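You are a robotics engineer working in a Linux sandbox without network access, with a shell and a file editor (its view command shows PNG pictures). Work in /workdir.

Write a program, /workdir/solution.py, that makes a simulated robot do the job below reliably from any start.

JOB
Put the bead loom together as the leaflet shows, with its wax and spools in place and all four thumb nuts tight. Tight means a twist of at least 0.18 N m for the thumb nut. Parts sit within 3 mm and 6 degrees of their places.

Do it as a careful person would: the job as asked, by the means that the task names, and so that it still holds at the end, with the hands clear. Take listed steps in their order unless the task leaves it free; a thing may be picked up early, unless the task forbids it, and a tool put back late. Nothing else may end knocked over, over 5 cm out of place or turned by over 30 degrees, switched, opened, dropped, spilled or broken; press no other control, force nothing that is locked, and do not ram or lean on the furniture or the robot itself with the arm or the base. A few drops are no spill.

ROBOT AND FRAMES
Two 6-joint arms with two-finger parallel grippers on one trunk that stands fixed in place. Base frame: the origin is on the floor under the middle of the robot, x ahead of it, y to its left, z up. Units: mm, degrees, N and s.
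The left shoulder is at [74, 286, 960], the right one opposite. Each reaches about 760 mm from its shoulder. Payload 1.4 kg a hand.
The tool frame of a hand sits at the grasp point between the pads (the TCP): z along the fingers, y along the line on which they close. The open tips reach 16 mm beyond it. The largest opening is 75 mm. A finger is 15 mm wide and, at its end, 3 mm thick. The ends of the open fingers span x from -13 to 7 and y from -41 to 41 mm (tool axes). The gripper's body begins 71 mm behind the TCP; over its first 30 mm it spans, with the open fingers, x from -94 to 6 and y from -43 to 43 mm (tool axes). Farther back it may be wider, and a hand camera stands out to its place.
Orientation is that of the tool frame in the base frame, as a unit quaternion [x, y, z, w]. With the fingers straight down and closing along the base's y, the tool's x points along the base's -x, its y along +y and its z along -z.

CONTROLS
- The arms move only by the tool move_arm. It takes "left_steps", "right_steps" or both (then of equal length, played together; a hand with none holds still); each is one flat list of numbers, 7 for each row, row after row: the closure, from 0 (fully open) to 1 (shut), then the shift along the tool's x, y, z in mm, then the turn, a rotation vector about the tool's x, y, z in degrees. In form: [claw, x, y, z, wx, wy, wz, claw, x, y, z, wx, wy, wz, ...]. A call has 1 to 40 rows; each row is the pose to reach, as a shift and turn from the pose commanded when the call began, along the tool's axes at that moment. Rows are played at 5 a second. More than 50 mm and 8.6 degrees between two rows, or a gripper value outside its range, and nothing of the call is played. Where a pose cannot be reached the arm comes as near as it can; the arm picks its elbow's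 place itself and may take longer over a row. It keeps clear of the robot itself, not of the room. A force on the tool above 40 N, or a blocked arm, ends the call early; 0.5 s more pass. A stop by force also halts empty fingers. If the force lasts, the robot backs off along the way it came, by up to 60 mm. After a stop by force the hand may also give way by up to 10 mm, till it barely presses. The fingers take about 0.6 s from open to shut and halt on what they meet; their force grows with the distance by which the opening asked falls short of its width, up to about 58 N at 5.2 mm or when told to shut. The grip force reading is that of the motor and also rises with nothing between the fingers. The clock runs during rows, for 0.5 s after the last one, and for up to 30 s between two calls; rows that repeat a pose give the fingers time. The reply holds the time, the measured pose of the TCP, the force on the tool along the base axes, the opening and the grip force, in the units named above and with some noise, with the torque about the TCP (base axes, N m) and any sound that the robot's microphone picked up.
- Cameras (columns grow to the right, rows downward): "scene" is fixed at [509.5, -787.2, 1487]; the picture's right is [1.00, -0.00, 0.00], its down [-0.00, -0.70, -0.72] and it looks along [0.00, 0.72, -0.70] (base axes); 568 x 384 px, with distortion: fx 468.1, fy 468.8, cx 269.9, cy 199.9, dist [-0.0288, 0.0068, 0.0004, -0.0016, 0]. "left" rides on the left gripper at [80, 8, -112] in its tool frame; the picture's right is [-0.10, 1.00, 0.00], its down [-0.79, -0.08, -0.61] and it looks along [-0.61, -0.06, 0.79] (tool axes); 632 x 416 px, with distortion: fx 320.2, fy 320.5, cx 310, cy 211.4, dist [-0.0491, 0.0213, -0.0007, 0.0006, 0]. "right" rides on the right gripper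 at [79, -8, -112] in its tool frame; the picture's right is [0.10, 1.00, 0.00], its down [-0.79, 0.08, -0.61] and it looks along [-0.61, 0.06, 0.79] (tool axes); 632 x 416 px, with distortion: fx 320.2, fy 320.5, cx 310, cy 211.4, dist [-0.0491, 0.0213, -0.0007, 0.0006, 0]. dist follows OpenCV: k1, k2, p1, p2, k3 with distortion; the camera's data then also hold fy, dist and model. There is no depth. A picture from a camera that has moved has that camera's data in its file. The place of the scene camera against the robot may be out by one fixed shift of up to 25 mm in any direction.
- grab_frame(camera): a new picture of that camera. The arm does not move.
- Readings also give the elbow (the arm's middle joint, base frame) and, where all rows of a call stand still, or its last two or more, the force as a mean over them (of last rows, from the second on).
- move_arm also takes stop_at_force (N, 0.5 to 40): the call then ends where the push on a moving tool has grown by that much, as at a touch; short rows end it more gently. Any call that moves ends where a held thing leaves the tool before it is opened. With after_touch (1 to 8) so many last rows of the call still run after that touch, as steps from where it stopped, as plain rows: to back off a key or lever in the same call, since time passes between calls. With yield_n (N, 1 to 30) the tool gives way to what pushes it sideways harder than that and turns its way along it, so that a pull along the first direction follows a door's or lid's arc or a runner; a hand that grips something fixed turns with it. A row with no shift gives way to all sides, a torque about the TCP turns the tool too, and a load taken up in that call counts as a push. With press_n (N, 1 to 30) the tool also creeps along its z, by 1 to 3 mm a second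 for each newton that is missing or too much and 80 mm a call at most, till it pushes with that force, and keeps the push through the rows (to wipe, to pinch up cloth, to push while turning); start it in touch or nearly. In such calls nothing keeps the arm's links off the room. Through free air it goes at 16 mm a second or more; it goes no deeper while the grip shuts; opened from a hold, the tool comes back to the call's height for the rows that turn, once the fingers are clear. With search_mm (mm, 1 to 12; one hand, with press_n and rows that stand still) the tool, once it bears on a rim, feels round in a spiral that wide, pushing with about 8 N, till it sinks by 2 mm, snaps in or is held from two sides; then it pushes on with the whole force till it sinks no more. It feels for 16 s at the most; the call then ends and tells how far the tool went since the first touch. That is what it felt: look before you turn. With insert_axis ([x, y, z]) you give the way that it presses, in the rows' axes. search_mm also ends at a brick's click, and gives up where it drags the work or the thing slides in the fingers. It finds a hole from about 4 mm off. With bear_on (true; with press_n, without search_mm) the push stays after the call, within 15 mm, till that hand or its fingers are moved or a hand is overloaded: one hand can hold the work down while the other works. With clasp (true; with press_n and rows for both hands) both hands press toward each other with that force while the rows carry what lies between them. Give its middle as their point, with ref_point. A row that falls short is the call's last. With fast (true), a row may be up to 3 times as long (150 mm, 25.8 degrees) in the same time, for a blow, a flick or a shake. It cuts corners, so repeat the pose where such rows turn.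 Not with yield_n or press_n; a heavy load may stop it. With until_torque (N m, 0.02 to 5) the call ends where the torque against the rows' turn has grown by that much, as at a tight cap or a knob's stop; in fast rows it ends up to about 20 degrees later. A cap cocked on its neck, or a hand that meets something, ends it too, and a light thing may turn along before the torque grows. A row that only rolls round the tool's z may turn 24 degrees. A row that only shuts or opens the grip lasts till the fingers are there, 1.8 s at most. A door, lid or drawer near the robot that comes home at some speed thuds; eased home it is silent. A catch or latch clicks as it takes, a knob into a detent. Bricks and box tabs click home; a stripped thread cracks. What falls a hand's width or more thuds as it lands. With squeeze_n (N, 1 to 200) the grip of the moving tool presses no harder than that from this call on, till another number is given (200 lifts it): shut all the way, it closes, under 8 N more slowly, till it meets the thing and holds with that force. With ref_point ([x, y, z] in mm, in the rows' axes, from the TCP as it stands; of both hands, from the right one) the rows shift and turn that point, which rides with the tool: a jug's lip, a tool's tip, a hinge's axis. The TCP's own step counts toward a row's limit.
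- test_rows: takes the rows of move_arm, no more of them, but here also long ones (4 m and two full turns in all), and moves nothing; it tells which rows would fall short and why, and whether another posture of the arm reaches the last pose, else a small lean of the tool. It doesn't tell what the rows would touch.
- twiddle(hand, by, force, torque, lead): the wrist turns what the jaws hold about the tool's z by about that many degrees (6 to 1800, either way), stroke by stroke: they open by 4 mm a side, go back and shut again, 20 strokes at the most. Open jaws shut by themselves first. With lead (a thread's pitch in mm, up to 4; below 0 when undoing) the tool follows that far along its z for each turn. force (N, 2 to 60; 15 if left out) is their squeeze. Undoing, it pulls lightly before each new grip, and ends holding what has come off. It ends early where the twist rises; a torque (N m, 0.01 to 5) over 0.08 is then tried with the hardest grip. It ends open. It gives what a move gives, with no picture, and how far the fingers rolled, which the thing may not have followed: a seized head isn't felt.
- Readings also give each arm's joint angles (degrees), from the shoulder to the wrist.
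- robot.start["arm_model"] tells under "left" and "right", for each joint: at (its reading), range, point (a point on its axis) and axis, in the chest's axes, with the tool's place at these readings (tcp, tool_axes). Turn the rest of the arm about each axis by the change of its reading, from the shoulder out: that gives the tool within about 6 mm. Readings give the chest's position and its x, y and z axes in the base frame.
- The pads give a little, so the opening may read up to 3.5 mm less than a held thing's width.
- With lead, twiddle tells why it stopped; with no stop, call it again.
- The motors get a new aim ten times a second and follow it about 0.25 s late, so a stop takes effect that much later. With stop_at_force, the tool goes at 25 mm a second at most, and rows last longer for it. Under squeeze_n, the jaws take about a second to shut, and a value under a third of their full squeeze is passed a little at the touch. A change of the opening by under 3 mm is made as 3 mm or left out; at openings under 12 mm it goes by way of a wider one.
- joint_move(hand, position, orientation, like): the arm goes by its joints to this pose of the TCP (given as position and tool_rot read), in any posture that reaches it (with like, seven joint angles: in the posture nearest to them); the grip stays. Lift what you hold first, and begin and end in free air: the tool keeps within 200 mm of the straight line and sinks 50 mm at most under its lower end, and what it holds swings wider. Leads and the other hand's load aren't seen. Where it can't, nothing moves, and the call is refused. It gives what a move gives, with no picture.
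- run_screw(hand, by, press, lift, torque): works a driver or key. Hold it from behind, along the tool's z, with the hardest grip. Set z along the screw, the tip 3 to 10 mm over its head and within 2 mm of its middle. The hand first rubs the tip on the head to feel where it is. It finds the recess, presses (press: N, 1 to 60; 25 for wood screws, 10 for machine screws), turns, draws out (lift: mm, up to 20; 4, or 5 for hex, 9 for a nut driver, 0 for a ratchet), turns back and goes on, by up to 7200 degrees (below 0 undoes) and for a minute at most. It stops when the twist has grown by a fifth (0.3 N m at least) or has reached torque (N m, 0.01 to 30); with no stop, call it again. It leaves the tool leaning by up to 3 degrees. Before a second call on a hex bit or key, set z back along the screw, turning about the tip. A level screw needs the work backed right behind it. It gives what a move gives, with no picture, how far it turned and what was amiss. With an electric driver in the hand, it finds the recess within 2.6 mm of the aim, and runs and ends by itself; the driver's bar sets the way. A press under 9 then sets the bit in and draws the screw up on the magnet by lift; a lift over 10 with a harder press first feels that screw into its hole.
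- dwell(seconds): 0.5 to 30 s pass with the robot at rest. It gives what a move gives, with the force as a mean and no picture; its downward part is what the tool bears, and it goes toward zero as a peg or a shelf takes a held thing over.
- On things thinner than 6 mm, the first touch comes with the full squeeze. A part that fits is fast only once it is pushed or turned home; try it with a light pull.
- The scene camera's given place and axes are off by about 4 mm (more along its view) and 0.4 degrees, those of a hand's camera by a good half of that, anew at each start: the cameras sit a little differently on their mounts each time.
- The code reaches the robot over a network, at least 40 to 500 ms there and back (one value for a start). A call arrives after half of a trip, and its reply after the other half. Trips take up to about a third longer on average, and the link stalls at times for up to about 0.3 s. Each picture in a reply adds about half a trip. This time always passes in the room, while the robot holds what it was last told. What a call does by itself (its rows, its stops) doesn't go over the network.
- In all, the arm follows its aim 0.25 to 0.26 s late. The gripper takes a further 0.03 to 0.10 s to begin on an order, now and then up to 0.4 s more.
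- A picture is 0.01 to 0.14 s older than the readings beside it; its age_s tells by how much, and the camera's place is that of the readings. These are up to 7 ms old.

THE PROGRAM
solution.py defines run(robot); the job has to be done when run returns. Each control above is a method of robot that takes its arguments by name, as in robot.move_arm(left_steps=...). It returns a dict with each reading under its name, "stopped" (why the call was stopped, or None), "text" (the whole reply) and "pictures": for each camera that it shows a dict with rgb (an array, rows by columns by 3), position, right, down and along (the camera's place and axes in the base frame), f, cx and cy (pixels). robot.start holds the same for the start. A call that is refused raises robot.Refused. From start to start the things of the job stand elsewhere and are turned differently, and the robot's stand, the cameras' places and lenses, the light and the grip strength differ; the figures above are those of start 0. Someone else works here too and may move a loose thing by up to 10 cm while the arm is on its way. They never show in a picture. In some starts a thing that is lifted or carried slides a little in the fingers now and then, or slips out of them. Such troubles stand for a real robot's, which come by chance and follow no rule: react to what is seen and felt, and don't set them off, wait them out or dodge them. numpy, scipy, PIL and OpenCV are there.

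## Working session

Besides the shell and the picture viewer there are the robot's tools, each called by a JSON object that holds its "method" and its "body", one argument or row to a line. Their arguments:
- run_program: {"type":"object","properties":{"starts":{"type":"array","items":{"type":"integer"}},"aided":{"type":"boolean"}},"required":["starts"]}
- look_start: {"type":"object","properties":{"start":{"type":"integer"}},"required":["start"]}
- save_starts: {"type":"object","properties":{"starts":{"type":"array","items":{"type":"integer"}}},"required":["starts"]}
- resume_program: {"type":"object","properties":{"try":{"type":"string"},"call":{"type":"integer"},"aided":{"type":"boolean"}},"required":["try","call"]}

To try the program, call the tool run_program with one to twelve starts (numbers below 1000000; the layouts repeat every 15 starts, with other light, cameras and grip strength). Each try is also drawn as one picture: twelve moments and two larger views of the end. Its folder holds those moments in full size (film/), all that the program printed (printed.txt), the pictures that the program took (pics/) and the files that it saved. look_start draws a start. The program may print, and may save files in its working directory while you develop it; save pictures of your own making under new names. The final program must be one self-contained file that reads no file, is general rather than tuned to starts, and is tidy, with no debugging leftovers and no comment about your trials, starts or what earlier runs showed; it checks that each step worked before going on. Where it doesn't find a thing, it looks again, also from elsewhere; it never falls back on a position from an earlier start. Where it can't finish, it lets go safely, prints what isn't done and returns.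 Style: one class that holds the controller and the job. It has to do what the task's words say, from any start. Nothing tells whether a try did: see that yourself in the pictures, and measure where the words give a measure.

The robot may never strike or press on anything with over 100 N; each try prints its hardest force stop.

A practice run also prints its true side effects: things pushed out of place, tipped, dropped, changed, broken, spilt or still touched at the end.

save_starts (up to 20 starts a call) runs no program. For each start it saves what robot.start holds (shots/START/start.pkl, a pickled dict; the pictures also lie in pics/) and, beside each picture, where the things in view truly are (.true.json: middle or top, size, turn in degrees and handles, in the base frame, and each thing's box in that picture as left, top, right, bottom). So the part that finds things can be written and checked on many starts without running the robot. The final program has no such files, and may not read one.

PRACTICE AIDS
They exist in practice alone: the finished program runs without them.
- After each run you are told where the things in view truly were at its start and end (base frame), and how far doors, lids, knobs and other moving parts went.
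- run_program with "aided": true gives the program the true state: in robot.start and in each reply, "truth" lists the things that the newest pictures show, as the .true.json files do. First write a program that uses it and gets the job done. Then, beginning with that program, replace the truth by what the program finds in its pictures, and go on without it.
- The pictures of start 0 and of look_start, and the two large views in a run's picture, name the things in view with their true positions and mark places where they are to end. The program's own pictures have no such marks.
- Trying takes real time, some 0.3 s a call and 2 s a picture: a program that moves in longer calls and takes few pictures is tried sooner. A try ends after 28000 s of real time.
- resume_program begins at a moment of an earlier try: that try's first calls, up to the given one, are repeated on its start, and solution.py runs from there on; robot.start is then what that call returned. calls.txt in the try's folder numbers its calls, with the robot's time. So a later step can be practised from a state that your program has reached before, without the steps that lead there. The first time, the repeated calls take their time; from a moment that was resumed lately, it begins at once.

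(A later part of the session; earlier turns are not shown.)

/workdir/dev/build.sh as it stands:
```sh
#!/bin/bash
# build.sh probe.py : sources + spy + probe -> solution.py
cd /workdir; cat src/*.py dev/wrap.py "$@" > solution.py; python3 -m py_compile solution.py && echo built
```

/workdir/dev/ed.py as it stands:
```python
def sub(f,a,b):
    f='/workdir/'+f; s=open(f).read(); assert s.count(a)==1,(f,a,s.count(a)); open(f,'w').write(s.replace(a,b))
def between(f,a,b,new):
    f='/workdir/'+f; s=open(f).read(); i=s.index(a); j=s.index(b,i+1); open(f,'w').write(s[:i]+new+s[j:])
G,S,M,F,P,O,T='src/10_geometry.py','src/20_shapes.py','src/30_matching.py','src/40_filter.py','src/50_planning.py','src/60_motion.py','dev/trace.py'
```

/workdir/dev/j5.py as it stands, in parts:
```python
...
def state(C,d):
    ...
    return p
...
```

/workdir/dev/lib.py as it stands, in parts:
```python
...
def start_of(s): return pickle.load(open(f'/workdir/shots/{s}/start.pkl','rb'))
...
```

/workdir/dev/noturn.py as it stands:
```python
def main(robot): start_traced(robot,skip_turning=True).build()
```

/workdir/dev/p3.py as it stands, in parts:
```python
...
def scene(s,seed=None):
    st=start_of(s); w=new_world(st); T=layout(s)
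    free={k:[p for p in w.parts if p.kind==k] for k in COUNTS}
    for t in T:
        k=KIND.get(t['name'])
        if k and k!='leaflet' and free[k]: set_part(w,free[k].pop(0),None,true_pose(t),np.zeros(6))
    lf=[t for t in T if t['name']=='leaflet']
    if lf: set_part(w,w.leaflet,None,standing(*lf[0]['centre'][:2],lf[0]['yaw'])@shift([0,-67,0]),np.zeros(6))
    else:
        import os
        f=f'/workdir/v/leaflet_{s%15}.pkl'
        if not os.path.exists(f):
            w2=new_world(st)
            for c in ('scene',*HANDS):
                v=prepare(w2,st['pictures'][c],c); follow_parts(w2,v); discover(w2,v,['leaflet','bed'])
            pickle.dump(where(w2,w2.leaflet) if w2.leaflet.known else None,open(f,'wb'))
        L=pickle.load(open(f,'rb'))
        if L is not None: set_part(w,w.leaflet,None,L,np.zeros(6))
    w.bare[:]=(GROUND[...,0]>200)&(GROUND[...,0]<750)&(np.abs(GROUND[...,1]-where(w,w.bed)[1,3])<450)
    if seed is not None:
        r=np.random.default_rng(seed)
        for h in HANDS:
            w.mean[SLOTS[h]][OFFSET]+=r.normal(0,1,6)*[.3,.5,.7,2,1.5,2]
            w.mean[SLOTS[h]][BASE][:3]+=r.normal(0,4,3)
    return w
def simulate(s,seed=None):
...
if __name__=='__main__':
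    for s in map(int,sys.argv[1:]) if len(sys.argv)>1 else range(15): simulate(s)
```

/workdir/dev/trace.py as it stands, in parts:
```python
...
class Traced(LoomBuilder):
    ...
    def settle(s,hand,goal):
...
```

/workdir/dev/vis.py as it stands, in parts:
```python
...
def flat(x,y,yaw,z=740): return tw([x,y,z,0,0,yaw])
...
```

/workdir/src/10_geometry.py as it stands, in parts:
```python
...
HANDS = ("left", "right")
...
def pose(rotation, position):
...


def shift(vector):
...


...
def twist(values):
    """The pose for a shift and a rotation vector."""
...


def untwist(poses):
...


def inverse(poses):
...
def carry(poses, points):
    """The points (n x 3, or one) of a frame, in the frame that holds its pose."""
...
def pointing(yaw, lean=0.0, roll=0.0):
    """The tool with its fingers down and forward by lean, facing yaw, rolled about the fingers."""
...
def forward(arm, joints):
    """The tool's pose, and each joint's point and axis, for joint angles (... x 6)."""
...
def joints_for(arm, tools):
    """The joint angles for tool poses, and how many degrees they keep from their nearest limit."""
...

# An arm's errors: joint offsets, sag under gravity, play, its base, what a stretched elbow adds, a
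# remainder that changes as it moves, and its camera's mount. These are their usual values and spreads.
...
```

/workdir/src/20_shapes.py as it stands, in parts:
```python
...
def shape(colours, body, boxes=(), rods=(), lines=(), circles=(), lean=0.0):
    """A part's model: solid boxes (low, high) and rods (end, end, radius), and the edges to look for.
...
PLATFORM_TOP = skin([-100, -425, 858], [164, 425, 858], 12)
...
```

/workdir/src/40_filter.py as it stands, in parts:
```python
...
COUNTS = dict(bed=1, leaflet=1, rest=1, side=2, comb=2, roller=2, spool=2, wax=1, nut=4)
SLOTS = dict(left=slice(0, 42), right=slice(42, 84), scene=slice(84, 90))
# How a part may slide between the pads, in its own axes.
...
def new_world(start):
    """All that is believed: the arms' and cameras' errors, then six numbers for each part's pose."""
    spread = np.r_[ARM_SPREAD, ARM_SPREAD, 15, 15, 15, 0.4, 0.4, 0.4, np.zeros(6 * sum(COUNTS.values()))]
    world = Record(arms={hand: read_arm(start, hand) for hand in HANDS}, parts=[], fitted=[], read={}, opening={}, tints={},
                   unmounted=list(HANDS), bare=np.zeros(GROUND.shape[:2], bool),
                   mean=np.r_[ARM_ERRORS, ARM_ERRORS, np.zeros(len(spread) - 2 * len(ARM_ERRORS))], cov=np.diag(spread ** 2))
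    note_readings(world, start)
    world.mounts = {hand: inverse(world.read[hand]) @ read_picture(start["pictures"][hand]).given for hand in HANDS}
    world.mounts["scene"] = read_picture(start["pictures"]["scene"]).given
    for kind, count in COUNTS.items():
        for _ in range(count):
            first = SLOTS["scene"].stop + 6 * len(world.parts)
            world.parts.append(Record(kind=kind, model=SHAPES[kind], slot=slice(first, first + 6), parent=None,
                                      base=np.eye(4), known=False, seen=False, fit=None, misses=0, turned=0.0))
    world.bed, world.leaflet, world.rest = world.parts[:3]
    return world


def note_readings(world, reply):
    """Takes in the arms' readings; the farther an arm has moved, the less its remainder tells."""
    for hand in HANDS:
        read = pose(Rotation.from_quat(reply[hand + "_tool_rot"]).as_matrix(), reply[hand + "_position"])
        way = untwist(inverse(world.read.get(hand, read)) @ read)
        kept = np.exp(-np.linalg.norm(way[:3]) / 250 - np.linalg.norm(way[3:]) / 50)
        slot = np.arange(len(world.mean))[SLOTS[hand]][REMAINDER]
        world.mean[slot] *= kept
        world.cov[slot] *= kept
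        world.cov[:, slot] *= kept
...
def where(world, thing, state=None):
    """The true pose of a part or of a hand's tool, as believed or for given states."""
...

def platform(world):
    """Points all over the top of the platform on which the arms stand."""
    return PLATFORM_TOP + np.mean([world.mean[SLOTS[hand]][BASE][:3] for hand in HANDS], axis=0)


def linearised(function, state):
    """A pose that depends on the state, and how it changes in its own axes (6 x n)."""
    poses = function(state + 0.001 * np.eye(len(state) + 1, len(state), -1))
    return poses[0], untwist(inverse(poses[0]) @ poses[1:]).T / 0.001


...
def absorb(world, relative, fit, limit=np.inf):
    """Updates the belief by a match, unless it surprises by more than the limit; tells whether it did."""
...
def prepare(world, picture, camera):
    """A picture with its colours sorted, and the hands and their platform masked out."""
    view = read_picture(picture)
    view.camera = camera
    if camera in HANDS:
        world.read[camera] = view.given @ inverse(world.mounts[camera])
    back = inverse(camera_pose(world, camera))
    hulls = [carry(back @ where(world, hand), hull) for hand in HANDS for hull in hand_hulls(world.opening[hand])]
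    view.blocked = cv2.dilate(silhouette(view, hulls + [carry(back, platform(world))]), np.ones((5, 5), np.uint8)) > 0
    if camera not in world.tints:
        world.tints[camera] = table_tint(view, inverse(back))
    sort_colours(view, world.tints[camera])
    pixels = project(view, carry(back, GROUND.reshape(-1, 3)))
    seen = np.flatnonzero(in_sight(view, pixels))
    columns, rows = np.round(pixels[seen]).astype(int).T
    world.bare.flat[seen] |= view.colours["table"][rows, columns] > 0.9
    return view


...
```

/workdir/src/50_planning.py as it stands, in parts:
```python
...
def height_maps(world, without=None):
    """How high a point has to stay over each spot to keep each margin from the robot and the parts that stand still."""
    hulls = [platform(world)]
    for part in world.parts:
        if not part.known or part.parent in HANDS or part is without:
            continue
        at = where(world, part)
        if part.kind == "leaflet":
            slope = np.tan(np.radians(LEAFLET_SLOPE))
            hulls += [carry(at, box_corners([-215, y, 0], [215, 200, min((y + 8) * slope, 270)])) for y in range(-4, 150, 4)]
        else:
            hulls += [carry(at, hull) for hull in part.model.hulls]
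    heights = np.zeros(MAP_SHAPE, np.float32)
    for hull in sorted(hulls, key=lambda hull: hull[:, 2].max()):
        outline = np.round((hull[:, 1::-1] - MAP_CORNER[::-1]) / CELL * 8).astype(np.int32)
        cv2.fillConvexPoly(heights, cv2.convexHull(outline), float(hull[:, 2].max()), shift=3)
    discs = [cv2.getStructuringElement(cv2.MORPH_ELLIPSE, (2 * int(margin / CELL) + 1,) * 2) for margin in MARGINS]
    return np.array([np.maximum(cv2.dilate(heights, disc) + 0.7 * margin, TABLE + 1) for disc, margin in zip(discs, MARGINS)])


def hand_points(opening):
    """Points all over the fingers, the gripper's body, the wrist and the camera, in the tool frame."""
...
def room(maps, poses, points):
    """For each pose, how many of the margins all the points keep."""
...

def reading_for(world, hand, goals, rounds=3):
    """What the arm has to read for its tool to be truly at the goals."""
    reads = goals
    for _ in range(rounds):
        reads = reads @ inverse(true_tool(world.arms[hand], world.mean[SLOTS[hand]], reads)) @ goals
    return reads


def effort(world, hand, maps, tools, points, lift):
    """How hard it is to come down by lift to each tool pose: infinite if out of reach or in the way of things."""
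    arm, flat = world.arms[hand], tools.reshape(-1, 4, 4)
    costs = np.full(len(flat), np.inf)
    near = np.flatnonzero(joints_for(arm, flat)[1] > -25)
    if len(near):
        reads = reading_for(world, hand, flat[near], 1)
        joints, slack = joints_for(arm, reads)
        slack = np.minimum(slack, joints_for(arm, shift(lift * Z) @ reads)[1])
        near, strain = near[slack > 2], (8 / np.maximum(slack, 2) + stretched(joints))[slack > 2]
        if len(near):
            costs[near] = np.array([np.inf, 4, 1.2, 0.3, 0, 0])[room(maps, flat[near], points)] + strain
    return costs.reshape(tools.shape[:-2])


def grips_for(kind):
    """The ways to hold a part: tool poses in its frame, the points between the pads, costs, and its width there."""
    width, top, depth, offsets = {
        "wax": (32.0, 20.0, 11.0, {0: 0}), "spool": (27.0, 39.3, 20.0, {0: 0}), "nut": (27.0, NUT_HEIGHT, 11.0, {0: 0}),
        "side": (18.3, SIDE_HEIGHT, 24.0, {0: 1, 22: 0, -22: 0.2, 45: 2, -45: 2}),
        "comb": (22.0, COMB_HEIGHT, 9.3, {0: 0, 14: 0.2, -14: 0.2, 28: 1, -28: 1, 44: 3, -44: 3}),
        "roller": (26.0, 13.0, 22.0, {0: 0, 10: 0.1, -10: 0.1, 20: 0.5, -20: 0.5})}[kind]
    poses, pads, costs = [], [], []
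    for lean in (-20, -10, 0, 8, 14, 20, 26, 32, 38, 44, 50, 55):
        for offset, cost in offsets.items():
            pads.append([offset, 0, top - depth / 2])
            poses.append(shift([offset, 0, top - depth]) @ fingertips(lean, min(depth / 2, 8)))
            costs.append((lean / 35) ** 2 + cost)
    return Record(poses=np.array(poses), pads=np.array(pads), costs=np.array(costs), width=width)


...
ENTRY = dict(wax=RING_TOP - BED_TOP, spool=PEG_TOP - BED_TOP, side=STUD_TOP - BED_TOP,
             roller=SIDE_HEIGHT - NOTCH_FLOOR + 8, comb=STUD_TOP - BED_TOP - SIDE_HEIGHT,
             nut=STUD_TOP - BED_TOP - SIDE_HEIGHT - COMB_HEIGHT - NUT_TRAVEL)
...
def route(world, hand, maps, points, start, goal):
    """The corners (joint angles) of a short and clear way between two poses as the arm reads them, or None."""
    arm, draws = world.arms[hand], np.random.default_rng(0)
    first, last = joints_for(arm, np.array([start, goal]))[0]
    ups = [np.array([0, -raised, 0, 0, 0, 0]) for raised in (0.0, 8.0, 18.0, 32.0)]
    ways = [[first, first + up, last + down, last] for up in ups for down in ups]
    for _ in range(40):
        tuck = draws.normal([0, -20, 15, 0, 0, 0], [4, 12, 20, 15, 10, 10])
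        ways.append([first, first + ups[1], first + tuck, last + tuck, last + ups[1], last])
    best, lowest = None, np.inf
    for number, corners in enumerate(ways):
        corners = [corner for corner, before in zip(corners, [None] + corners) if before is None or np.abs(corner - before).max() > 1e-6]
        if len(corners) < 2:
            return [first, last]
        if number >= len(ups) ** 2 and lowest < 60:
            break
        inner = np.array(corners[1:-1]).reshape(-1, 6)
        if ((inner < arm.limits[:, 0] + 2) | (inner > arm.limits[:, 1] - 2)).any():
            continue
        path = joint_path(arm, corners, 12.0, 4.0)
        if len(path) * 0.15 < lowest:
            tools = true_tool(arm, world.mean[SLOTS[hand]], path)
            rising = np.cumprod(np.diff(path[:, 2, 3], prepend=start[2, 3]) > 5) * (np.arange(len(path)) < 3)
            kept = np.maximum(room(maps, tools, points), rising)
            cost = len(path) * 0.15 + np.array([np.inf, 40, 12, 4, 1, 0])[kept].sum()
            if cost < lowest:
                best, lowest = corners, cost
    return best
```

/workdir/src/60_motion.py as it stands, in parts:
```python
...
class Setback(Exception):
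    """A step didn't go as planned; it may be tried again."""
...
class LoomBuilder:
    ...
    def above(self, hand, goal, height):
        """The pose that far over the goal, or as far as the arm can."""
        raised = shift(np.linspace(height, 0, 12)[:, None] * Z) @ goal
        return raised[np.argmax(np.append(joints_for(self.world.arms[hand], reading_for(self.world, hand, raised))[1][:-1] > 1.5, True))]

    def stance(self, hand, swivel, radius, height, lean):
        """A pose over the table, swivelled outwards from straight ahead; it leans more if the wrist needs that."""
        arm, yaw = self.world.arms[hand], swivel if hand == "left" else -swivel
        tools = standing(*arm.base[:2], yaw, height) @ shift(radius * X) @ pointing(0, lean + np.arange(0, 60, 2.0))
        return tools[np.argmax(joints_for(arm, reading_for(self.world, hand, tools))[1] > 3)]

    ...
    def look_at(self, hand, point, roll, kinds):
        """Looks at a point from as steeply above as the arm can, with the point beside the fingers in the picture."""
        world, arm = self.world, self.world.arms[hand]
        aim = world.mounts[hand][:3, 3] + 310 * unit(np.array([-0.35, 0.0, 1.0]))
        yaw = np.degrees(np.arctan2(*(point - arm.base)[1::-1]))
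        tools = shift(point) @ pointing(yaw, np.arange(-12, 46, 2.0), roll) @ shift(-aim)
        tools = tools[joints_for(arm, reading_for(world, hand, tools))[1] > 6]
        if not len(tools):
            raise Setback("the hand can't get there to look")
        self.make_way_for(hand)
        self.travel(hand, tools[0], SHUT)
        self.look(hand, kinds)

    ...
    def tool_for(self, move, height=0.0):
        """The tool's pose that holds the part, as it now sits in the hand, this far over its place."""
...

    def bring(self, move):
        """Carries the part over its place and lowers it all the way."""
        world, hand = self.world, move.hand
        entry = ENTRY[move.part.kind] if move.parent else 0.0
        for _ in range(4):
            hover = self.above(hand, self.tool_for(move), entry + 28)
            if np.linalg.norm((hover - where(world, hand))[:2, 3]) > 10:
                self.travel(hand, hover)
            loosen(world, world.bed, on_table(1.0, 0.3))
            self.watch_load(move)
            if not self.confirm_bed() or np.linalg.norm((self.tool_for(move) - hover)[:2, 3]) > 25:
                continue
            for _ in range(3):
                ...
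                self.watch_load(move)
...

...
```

```bash
cd /workdir/dev && cp -r ../src /tmp/src_bak_c7 && cat > /tmp/e.py <<'EOF'
from ed import *
s=open('/workdir/'+G).read()
i=s.index("# An arm's errors: joint offsets")
s=s[:i]+'''# An arm's errors: joint offsets, sag under gravity, play, a shift and turn of all its poses about its base,
# a remainder that changes as it moves, and its camera's mount. These are their usual values and spreads.
OFFSET, SAG, PLAY, BASE, REMAINDER, MOUNT = (slice(6 * i, 6 * i + 6) for i in range(6))
ARM_ERRORS = np.r_[np.zeros(6), 0, .04, .02, .15, .12, .1, 0, .2, .2, .2, .2, .1, 0, 0, 0, 0, -1, 0, np.zeros(12)]
ARM_SPREAD = np.r_[1, 1.4, 1.4, 3.3, 2, 2.6, 0, .07, .07, .13, .13, .13, 0, .13, .13, .13, .13, .13,
                   40, 40, 40, .8, .8, 1.1, 1, 1, 1, .22, .22, .22, 2, 2, 3, .25, .25, .25]
LARGEST_STRAIN = 8.0


def true_joints(arm, errors, joints):
    """The angles at which an arm's joints truly stand when they read as given."""
    tool, points, axes = forward(arm, joints)
    load = np.zeros(joints.shape)
    for centre, mass, carried_by in ((carry(tool, [-43.0, 0.0, -130.0]), 1.2, 6), (points[..., 3, :], 0.8, 3), (points[..., 2, :], 1.2, 2)):
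        lever = (np.cross(centre[..., None, :] - points, -Z) * axes).sum(-1) / 100
        load[..., :carried_by] += mass * lever[..., :carried_by]
    bent = joints + errors[..., OFFSET] + errors[..., SAG] * load + errors[..., PLAY] * np.tanh(5 * load)
    tool, points, axes = forward(arm, bent)
    gap = untwist(shift(arm.base - tool[..., :3, 3]) @ twist(errors[..., BASE]) @ shift(tool[..., :3, 3] - arm.base))
    rates = np.concatenate([np.radians(np.cross(axes, tool[..., None, :3, 3] - points)), axes], axis=-1)
    strain = np.linalg.solve(rates @ np.swapaxes(rates, -1, -2) + 1e-7 * np.eye(6), rates @ gap[..., None])[..., 0]
    return bent + strain / np.maximum(np.abs(strain).max(axis=-1, keepdims=True) / LARGEST_STRAIN, 1)


def true_tool(arm, errors, read):
    """Where the tool truly is when it reads as given."""
    joints, _ = joints_for(arm, read)
    change = forward(arm, true_joints(arm, errors, joints))[0] @ inverse(forward(arm, joints)[0])
    return change @ read @ twist(errors[..., REMAINDER])
'''
open('/workdir/'+G,'w').write(s)
sub(F,"SLOTS = dict(left=slice(0, 42), right=slice(42, 84), scene=slice(84, 90))","SLOTS = dict(left=slice(0, 36), right=slice(36, 72), scene=slice(72, 78))")
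sub(F,"""    world.bed, world.leaflet, world.rest = world.parts[:3]
    return world
""","""    world.bed, world.leaflet, world.rest = world.parts[:3]
    for hand in HANDS:
        trust_home(world, hand)
    return world


def trust_home(world, hand):
    \"\"\"Takes in that an arm's errors nearly cancel where its hand hangs close in front of its shoulder.\"\"\"
    arm = world.arms[hand]
    home = pose(pointing(0)[:3, :3], [300.0, arm.base[1], 985.0])
    absorb(world, lambda state: true_tool(arm, state[..., SLOTS[hand]], home),
           Record(pose=home, curvature=np.diag([1, 1, 1, 0, 0, 0]) / 3.0 ** 2, slope=np.zeros(6)))
""")
between(F,"def platform(world):","def linearised","")
sub(F,"carry(back, platform(world))","carry(back, PLATFORM_TOP)")
sub(P,"hulls = [platform(world)]","hulls = [PLATFORM_TOP]")
between(P,"def reading_for(","def effort(",'''def reading_for(world, hand, goals, rounds=4):
    """What the arm has to read for its tool to be truly at the goals."""
    reads = goals
    for _ in range(rounds):
        reads = reads @ inverse(true_tool(world.arms[hand], world.mean[SLOTS[hand]], reads)) @ goals
    return reads


def slack_at(world, hand, goals):
    """How many degrees the joints keep from their limits at true poses, both as they stand and as they read."""
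    return joints_for(world.arms[hand], np.array([goals, reading_for(world, hand, goals, 2)]))[1].min(axis=0)


''')
between(P,"    arm, flat = world.arms[hand], tools.reshape(-1, 4, 4)","def grips_for",'''    flat = tools.reshape(-1, 4, 4)
    joints, slack = joints_for(world.arms[hand], flat)
    costs, near = np.full(len(flat), np.inf), np.flatnonzero(slack > 2)
    if len(near):
        slack[near] = slack_at(world, hand, np.array([flat[near], shift(lift * Z) @ flat[near]])).min(axis=0)
        near = np.flatnonzero(slack > 2)
    if len(near):
        stretch = np.clip((45 - joints[near, 2]) / 15, 0, 2)
        costs[near] = np.array([np.inf, 4, 1.2, 0.3, 0, 0])[room(maps, flat[near], points)] + 8 / slack[near] + stretch
    return costs.reshape(tools.shape[:-2])


''')
sub(P,"""        inner = np.array(corners[1:-1]).reshape(-1, 6)
        if ((inner < arm.limits[:, 0] + 2) | (inner > arm.limits[:, 1] - 2)).any():
            continue
""","""        inner = np.array(corners[1:-1]).reshape(-1, 6)
        inner = np.vstack([inner, true_joints(arm, errors, inner)]) if len(inner) else inner
        if ((inner < arm.limits[:, 0] + 1) | (inner > arm.limits[:, 1] - 1)).any():
            continue
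""")
sub(P,"    arm, draws = world.arms[hand], np.random.default_rng(0)\n","    arm, errors, draws = world.arms[hand], world.mean[SLOTS[hand]], np.random.default_rng(0)\n")
sub(P,"tools = true_tool(arm, world.mean[SLOTS[hand]], path)","tools = true_tool(arm, errors, path)")
sub(O,"joints_for(self.world.arms[hand], reading_for(self.world, hand, raised))[1][:-1] > 1.5","slack_at(self.world, hand, raised[:-1]) > 1.5")
sub(O,"joints_for(arm, reading_for(self.world, hand, tools))[1] > 3","slack_at(self.world, hand, tools) > 3")
sub(O,"joints_for(arm, reading_for(world, hand, tools))[1] > 6","slack_at(world, hand, tools) > 6")
EOF
PYTHONPATH=. python3 /tmp/e.py && grep -n "stretched\|STRETCH\|platform(" ../src/*.py; cat > /tmp/t.py <<'EOF'
from lib import *
st=start_of(4); t=time.time(); w=new_world(st); print(time.time()-t)
a=w.arms['right']; print(a.limits, a.at)
print(w.mean[SLOTS['right']].reshape(6,6)); print(np.sqrt(np.diag(w.cov))[SLOTS['right']].reshape(6,6))
e=w.mean[SLOTS['right']]
e[OFFSET]=[-1.3,0.6,-0.2,5.7,0.1,-3.2]; e[BASE]=[25,3.4,-2.2,0,-1,1]
for sg in (1,-1):
  e[BASE][0]=25*sg; e[OFFSET][3]=5.7*sg
  for x in range(500,760,20):
    g=shift([x,-286,790])@pointing(0,40)
    out=[]
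    for n in (1,2,3,4,8):
        r=reading_for(w,'right',g,n); out.append(np.linalg.norm(untwist(inverse(true_tool(a,e,r))@g)[:3]))
    print(x,joints_for(a,g)[0][2].round(1),joints_for(a,r)[0][2].round(1),np.round(out,2),slack_at(w,'right',g).round(1))
EOF
PYTHONPATH=. python3 /tmp/t.py
```

```text
Traceback (most recent call last):
  File "/tmp/t.py", line 1, in <module>
    from lib import *
  File "/workdir/dev/lib.py", line 2, in <module>
    exec(compile(''.join(open(f).read() for f in sorted(glob.glob('/workdir/src/*.py'))),'/workdir/solution.py','exec'))
    ~~~~^^^^^^^^^^^^^^^^^^^^^^^^^^^^^^^^^^^^^^^^^^^^^^^^^^^^^^^^^^^^^^^^^^^^^^^^^^^^^^^^^^^^^^^^^^^^^^^^^^^^^^^^^^^^^^^^
  File "/workdir/solution.py", line 11, in <module>
    import cv2
ModuleNotFoundError: No module named 'cv2'
```

```bash
cd /workdir/dev && PYTHONPATH=.:$PYTHONPATH python3 /tmp/t.py
```

```text
0.030261754989624023
[[-148.  173.]
 [ -88.  118.]
 [   2.  175.]
 [ -88.   88.]
 [   2.  178.]
 [-118.  118.]] [-33.61   4.79 100.18  75.43  91.06 -33.82]
[[-0.    0.01 -0.   -0.06  0.   -0.  ]
 [ 0.    0.04  0.02  0.15  0.12  0.1 ]
 [ 0.    0.2   0.2   0.2   0.2   0.1 ]
 [ 1.9  -0.   -1.4   0.   -1.   -0.  ]
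 [-0.   -0.    0.    0.    0.    0.  ]
 [ 0.    0.    0.    0.    0.    0.  ]]
[[ 0.99  1.39  1.38  3.12  1.98  2.6 ]
 [ 0.    0.07  0.07  0.13  0.13  0.13]
 [ 0.    0.13  0.13  0.13  0.13  0.13]
 [14.43  9.06  9.04  0.8   0.8   1.09]
 [ 1.    1.    1.    0.22  0.22  0.22]
 [ 2.    2.    3.    0.25  0.25  0.25]]
500 122.1 128.3 [2.51 0.25 0.04 0.   0.  ] 46.6
520 116.6 123.0 [2.49 0.24 0.04 0.   0.  ] 46.4
540 110.8 117.5 [2.47 0.24 0.04 0.   0.  ] 43.5
560 104.8 111.7 [2.45 0.24 0.04 0.   0.  ] 40.5
580 98.5 105.7 [2.43 0.23 0.04 0.   0.  ] 37.4
600 91.7 99.4 [2.2  0.23 0.04 0.   0.  ] 34.0
620 84.4 92.3 [2.3  0.23 0.03 0.   0.  ] 30.3
640 76.3 84.2 [2.13 0.24 0.03 0.   0.  ] 26.3
660 67.2 75.1 [1.97 0.27 0.02 0.   0.  ] 21.7
680 56.3 64.2 [1.84 0.34 0.03 0.   0.  ] 16.3
700 41.7 49.6 [1.79 0.46 0.08 0.01 0.  ] 9.0
720 13.8 13.8 [2.93 0.18 0.01 0.   0.  ] -13.7
740 13.8 13.8 [3.12 0.18 0.01 0.   0.  ] -23.1
500 122.1 114.6 [2.66 0.25 0.03 0.   0.  ] 45.4
520 116.6 108.7 [2.68 0.25 0.04 0.   0.  ] 42.4
540 110.8 102.7 [2.94 0.27 0.05 0.   0.  ] 39.5
560 104.8 96.7 [3.85 0.35 0.06 0.01 0.  ] 36.4
580 98.5 90.4 [3.88 0.37 0.06 0.01 0.  ] 33.3
600 91.7 83.6 [3.94 0.39 0.06 0.01 0.  ] 29.9
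620 84.4 76.3 [4.01 0.45 0.06 0.01 0.  ] 26.2
640 76.3 68.2 [4.13 0.54 0.06 0.01 0.  ] 22.2
660 67.2 59.1 [4.33 0.7  0.06 0.02 0.  ] 17.7
680 56.3 48.2 [4.69 1.07 0.12 0.01 0.  ] 12.4
700 41.7 33.6 [5.84 2.6  0.72 0.17 0.  ] 5.7
720 13.8 13.8 [2.18 0.08 0.01 0.   0.  ] -13.7
740 13.8 13.8 [2.04 0.08 0.   0.   0.  ] -23.1
```

```bash
cd /workdir/dev && python3 - <<'EOF'
import re
s=open('p3.py').read()
s=s.replace("""            w.mean[SLOTS[h]][OFFSET]+=r.normal(0,1,6)*[.3,.5,.7,2,1.5,2]
            w.mean[SLOTS[h]][BASE][:3]+=r.normal(0,4,3)
""","""            sl=SLOTS[h]; w.mean[sl]=r.multivariate_normal(w.mean[sl],w.cov[sl,sl])
""")
s=s.replace("for s in map(int,sys.argv[1:]) if len(sys.argv)>1 else range(15): simulate(s)","""for s in sys.argv[1:] or map(str,range(15)):
        t=time.time(); simulate(*map(int,s.split(':'))); print('   time %.0f'%(time.time()-t))""")
open('p3.py','w').write(s)
EOF
(OMP_NUM_THREADS=1 python3 p3.py 0:1 1:2 2:3 3:4 4:5 5:6 6:7 > /tmp/p3a.txt 2>&1 &) ; OMP_NUM_THREADS=1 python3 p3.py 7:8 8:9 9:10 10:11 11:12 12:13 13:14 14:15 > /tmp/p3b.txt 2>&1; sleep 20; cat /tmp/p3a.txt /tmp/p3b.txt | cut -c1-230
```

```text
== layout 0 leaflet True [626. 181.]
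   wax r c1.1 l14 o-5 e72
   spool r c1.7 l20 o-6 e57 | r c1.9 l26 o-6 e56
   side l c1.4 l14 o-27 e78 k0 y-0 | l c1.5 l20 o-28 e85 k0 y0
   roller l c0.9 l0 o-13 e148 | r c2.3 l8 o-14 e71
   comb DRAG right c9.1 l52 [671. -89.]->[626. -49.] j[ 6. 83. 40.  7. 73. 76.] | l c4.4 l44 o-24 e52 k0 y0 | DRAG right c7.2 l52 [ 729. -364.]->[ 614. -366.] j[ -3.  78.  51.  -1.  87. -92.] | r c4.8 l38 o-9 e44 k0 y-15
   nut r c1.0 l0 o-3 e121 [left 240 l0] | r c1.1 l0 o-3 e98 [right 240 l0] | l c1.2 l0 o-3 e91 [left 236 l0] | r c5.7 l55 o-10 e33 [right 148 l28]
   time 19
== layout 1 leaflet True [729. 221.]
   wax l c1.4 l20 o-6 e55
   spool l c1.0 l0 o-3 e111 | l c1.6 l20 o-6 e63
   side l c4.1 l10 o20 e48 k-16 y0 | r c6.0 l50 o-30 e56 k-16 y0
   roller l c0.8 l8 o-4 e99 | l c0.9 l14 o-5 e99
   comb l c1.3 l8 o-5 e68 k0 y0 | r c3.5 l50 o-11 e140 k0 y-0
   nut l c1.2 l0 o-3 e126 [left 236 l0] | l c1.2 l0 o-3 e94 [left 240 l0] | l c1.0 l0 o-3 e125 [left 240 l0] | l c1.0 l0 o-3 e132 [left 240 l0]
   time 6
== layout 2 leaflet True [556. 227.]
   wax r c1.9 l32 o-8 e56
   spool r c1.5 l20 o-6 e73 | r c2.6 l38 o-7 e53
   side l c1.5 l20 o-28 e74 k0 y-0 | l c2.8 l38 o-29 e59 k0 y0
   roller l c0.9 l8 o-4 e145 | r c1.4 l20 o-6 e62
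   comb r c2.9 l38 o-23 e47 k0 y0 | r c7.2 l50 o-11 e51 k0 y30
   nut r c1.3 l0 o-3 e77 [right 240 l0] | l c1.3 l8 o-4 e84 [left 240 l0] | r c1.2 l20 o-6 e77 [left 240 l0] | r c2.1 l32 o-8 e69 [right 136 l36]
   time 6
== layout 3 leaflet True [623. 215.]
   wax r c1.2 l20 o-6 e102
   spool r c1.4 l10 o-2 e119 | r c3.3 l50 o-8 e55
   side l c1.2 l14 o-27 e111 k0 y-0 | l c3.7 l50 o-30 e57 k0 y0
   roller l c1.3 l10 o-12 e150 | l c2.4 l8 o-14 e148
   comb r c1.9 l26 o-8 e62 k0 y0 | r c2.3 l32 o-9 e51 k0 y0
   nut r c1.2 l0 o-3 e118 [right 232 l10] | l c1.1 l0 o-3 e105 [left 236 l0] | l c1.2 l0 o-3 e88 [right 244 l0] | r c2.0 l32 o-8 e123 [right 116 l36]
   time 6
== layout 4 leaflet True [647. 141.]
   wax r c1.2 l20 o-6 e75
   spool r c1.3 l0 o-3 e76 | r c1.9 l26 o-6 e61
   side l c1.1 l14 o17 e112 k0 y-0 | l c3.7 l50 o-30 e54 k0 y0
   roller l c1.3 l8 o-14 e139 | l c0.9 l0 o-13 e150
   comb r c4.3 l32 o-9 e53 k0 y-15 | r c7.8 l44 o18 e55 k0 y30
   nut r c1.1 l8 o-4 e122 [left 244 l0] | l c1.3 l0 o-3 e66 [left 240 l0] | r c1.0 l20 o-6 e125 [right 240 l0] | r c2.6 l38 o-9 e59 [right 176 l10]
   time 6
== layout 5 leaflet True [710. -87.]
   wax r c1.7 l26 o-7 e56
   spool r c1.0 l0 o-3 e113 | r c1.7 l20 o-6 e61
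   side r c2.1 l32 o-29 e60 k0 y0 | r c5.0 l20 o22 e43 k16 y0
   roller l c1.1 l14 o-5 e95 | r c2.1 l32 o-7 e46
   comb r c1.5 l14 o-6 e84 k0 y0 | r c1.1 l8 o-5 e113 k0 y-0
   nut r c1.2 l0 o-3 e130 [right 240 l0] | r c1.1 l0 o-3 e125 [right 240 l0] | r c1.7 l20 o-6 e125 [right 148 l28] | r c1.0 l0 o-3 e121 [right 240 l0]
   time 6
== layout 6 leaflet True [709. 194.]
   wax l c0.7 l0 o-3 e125
   spool l c1.1 l0 o-3 e91 | r c1.9 l26 o-6 e121
   side l c3.6 l8 o18 e55 k16 y0 | r c5.3 l38 o-29 e45 k-16 y-0
   roller l c0.9 l8 o-4 e84 | l c1.1 l20 o-6 e96
   comb r c2.2 l26 o-8 e73 k0 y0 | l c5.1 l38 o5 e43 k0 y15
   nut l c1.2 l0 o-3 e103 [left 240 l0] | l c1.0 l0 o-3 e132 [left 244 l0] | r c1.5 l20 o-6 e125 [left 240 l0] | l c1.5 l20 o-6 e97 [left 220 l10]
   time 6
== layout 7 leaflet True [724. 102.]
   wax r c1.1 l20 o-6 e121
   spool r c1.2 l0 o-3 e127 | l c1.4 l0 o-3 e59
   side r c3.4 l38 o-29 e50 k-8 y0 | l c4.3 l14 o-27 e46 k-16 y-0
   roller l c0.7 l8 o-4 e118 | l c1.2 l20 o-6 e132
   comb r c1.5 l20 o-7 e77 k0 y0 | r c2.3 l32 o-9 e63 k0 y-0
   nut l c1.2 l0 o-3 e115 [left 232 l0] | r c1.1 l0 o-3 e115 [right 236 l0] | l c1.2 l0 o-3 e69 [left 236 l0] | r c2.6 l38 o-9 e50 [right 144 l20]
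   time 6
== layout 8 leaflet True [714. 134.]
   wax l c1.1 l14 o-5 e69
   spool r c1.8 l26 o-6 e124 | l c1.4 l0 o-3 e62
   side l c6.3 l50 o-30 e50 k16 y0 | l c5.5 l20 o-28 e42 k-16 y-0
   roller l c0.8 l8 o-4 e100 | l c1.1 l20 o-6 e110
   comb r c2.0 l26 o-8 e98 k0 y0 | l c2.4 l32 o-23 e58 k0 y-0
   nut l c1.3 l10 o-1 e123 [left 240 l0] | l c1.1 l0 o-3 e99 [left 244 l0] | l c1.6 l20 o-6 e116 [left 168 l20] | l c1.3 l0 o-3 e69 [left 240 l0]
   time 6
== layout 9 leaflet True [660. 277.]
   wax l c0.9 l0 o-3 e71
   spool l c1.0 l0 o-3 e130 | l c1.2 l0 o-3 e63
   side l c1.5 l8 o18 e65 k-8 y-0 | l c2.8 l32 o-29 e49 k8 y0
   roller l c0.8 l8 o-4 e116 | l c0.7 l8 o-4 e113
   comb r c1.9 l26 o-8 e124 k0 y0 | l c6.0 l50 o-11 e43 k0 y15
   nut l c1.1 l10 o-1 e123 [left 244 l0] | l c1.0 l0 o-3 e92 [left 248 l0] | l c1.2 l0 o-3 e71 [left 244 l0] | l c1.6 l20 o-6 e65 [left 240 l0]
   time 7
== layout 10 leaflet True [614. 192.]
   wax r c1.1 l14 o-5 e101
   spool r c1.4 l10 o-2 e84 | r c1.5 l10 o-2 e72
   side l c0.9 l8 o18 e119 k0 y0 | l c2.0 l32 o-29 e59 k0 y-0
   roller l c2.0 l0 o-3 e146 | l c2.2 l8 o-14 e145
   comb r c1.8 l26 o-8 e71 k0 y0 | DRAG right c6.4 l32 [638. -69.]->[586.  33.] j[ 9. 75. 43. 31. 80. 74.] | l c3.0 l44 o-24 e75 k0 y-0
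   nut r c1.1 l0 o-3 e117 [right 244 l0] | l c1.0 l0 o-3 e101 [right 244 l0] | l c1.3 l0 o-3 e64 [left 240 l0] | r c2.0 l26 o-7 e72 [left 152 l28]
   time 13
== layout 11 leaflet True [ 681. -119.]
   wax r c0.8 l0 o-3 e111
   spool r c1.1 l0 o-3 e143 | r c1.1 l20 o-6 e130
   side r c1.1 l8 o18 e73 k0 y0 | l c1.8 l20 o-28 e57 k0 y0
   roller l c0.7 l8 o-4 e133 | l c1.2 l20 o-6 e143
   comb r c1.1 l8 o-5 e118 k0 y0 | r c5.0 l44 o-10 e50 k0 y-15
   nut r c1.1 l0 o-3 e125 [right 240 l0] | r c1.2 l10 o-1 e127 [left 240 l0] | r c1.0 l0 o-3 e103 [right 244 l0] | l c1.4 l14 o-5 e73 [left 240 l0]
   time 7
== layout 12 leaflet True [733. 108.]
   wax l c0.9 l0 o-3 e112
   spool r c1.5 l10 o-2 e128 | l c2.1 l32 o-7 e67
   side r c3.1 l32 o-29 e51 k-8 y-0 | l c4.2 l20 o-28 e56 k-16 y0
   roller l c0.9 l8 o-4 e90 | l c1.1 l20 o-6 e105
   comb r c1.5 l14 o-6 e117 k0 y-0 | r c3.5 l44 o-24 e116 k0 y0
   nut r c1.2 l0 o-3 e126 [right 240 l0] | r c1.7 l20 o-6 e126 [right 136 l20] | l c1.1 l0 o-3 e121 [left 240 l0] | l c1.7 l20 o-6 e65 [left 232 l10]
   time 6
== layout 13 leaflet True [ 631. -194.]
   wax r c0.6 l0 o-3 e126
   spool r c1.0 l0 o-3 e114 | r c1.0 l0 o-3 e91
   side r c0.9 l8 o18 e74 k0 y-0 | r c2.0 l20 o22 e59 k0 y-0
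   roller l c0.7 l8 o-4 e126 | r c0.8 l8 o-4 e87
   comb r c1.0 l8 o-5 e107 k0 y-0 | r c1.5 l14 o-6 e62 k0 y0
   nut r c1.1 l0 o-3 e138 [right 244 l0] | r c1.1 l0 o-3 e146 [right 252 l0] | r c1.1 l0 o-3 e149 [right 244 l0] | r c4.9 l0 o-3 e154 [right 244 l0]
   time 7
== layout 14 leaflet True [731. -52.]
   wax r c1.5 l26 o-7 e91
   spool r c1.5 l10 o-2 e121 | r c2.1 l32 o-7 e133
   side r c4.4 l26 o-28 e50 k-16 y-0 | l c6.1 l14 o-27 e52 k-23 y-0
   roller l c0.8 l8 o-4 e94 | l c1.1 l20 o-6 e109
   comb r c1.6 l20 o-7 e100 k0 y0 | r c2.9 l38 o-23 e112 k0 y-0
   nut r c1.3 l0 o-3 e127 [right 236 l0] | l c1.1 l0 o-3 e118 [left 240 l0] | l c1.1 l0 o-3 e81 [left 240 l0] | l c3.2 l44 o-9 e46 [left 132 l28]
   time 5
```

```bash
cd /workdir/dev && cat > /tmp/e.py <<'EOF'
from ed import *
sub(O,'''    def bring(self, move):
        """Carries the part over its place and lowers it all the way."""
        world, hand = self.world, move.hand
        entry = ENTRY[move.part.kind] if move.parent else 0.0
        for _ in range(4):
            hover''','''    def check_hold(self, move):
        """Makes sure that the hand can still set the part in its place, however it has slid in the fingers."""
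        world, tool = self.world, self.tool_for(move)
        slid = untwist(inverse(where(world, move.parent) @ move.place @ move.put) @ tool)
        if np.abs(slid).max() > 5 and np.isinf(effort(world, move.hand, height_maps(world), tool, hand_points(move.width + 7), 20)):
            raise Setback(f"the {move.part.kind} has slid too far in the fingers")

    def bring(self, move):
        """Carries the part over its place and lowers it all the way."""
        world, hand = self.world, move.hand
        entry = ENTRY[move.part.kind] if move.parent else 0.0
        for _ in range(4):
            self.check_hold(move)
            hover''')
sub(O,'''                continue
            for _ in range(3):
                self.settle(''','''                continue
            for _ in range(3):
                self.check_hold(move)
                self.settle(''')
EOF
PYTHONPATH=. python3 /tmp/e.py && ./build.sh dev/trace.py dev/noturn.py
```

```text
built
```

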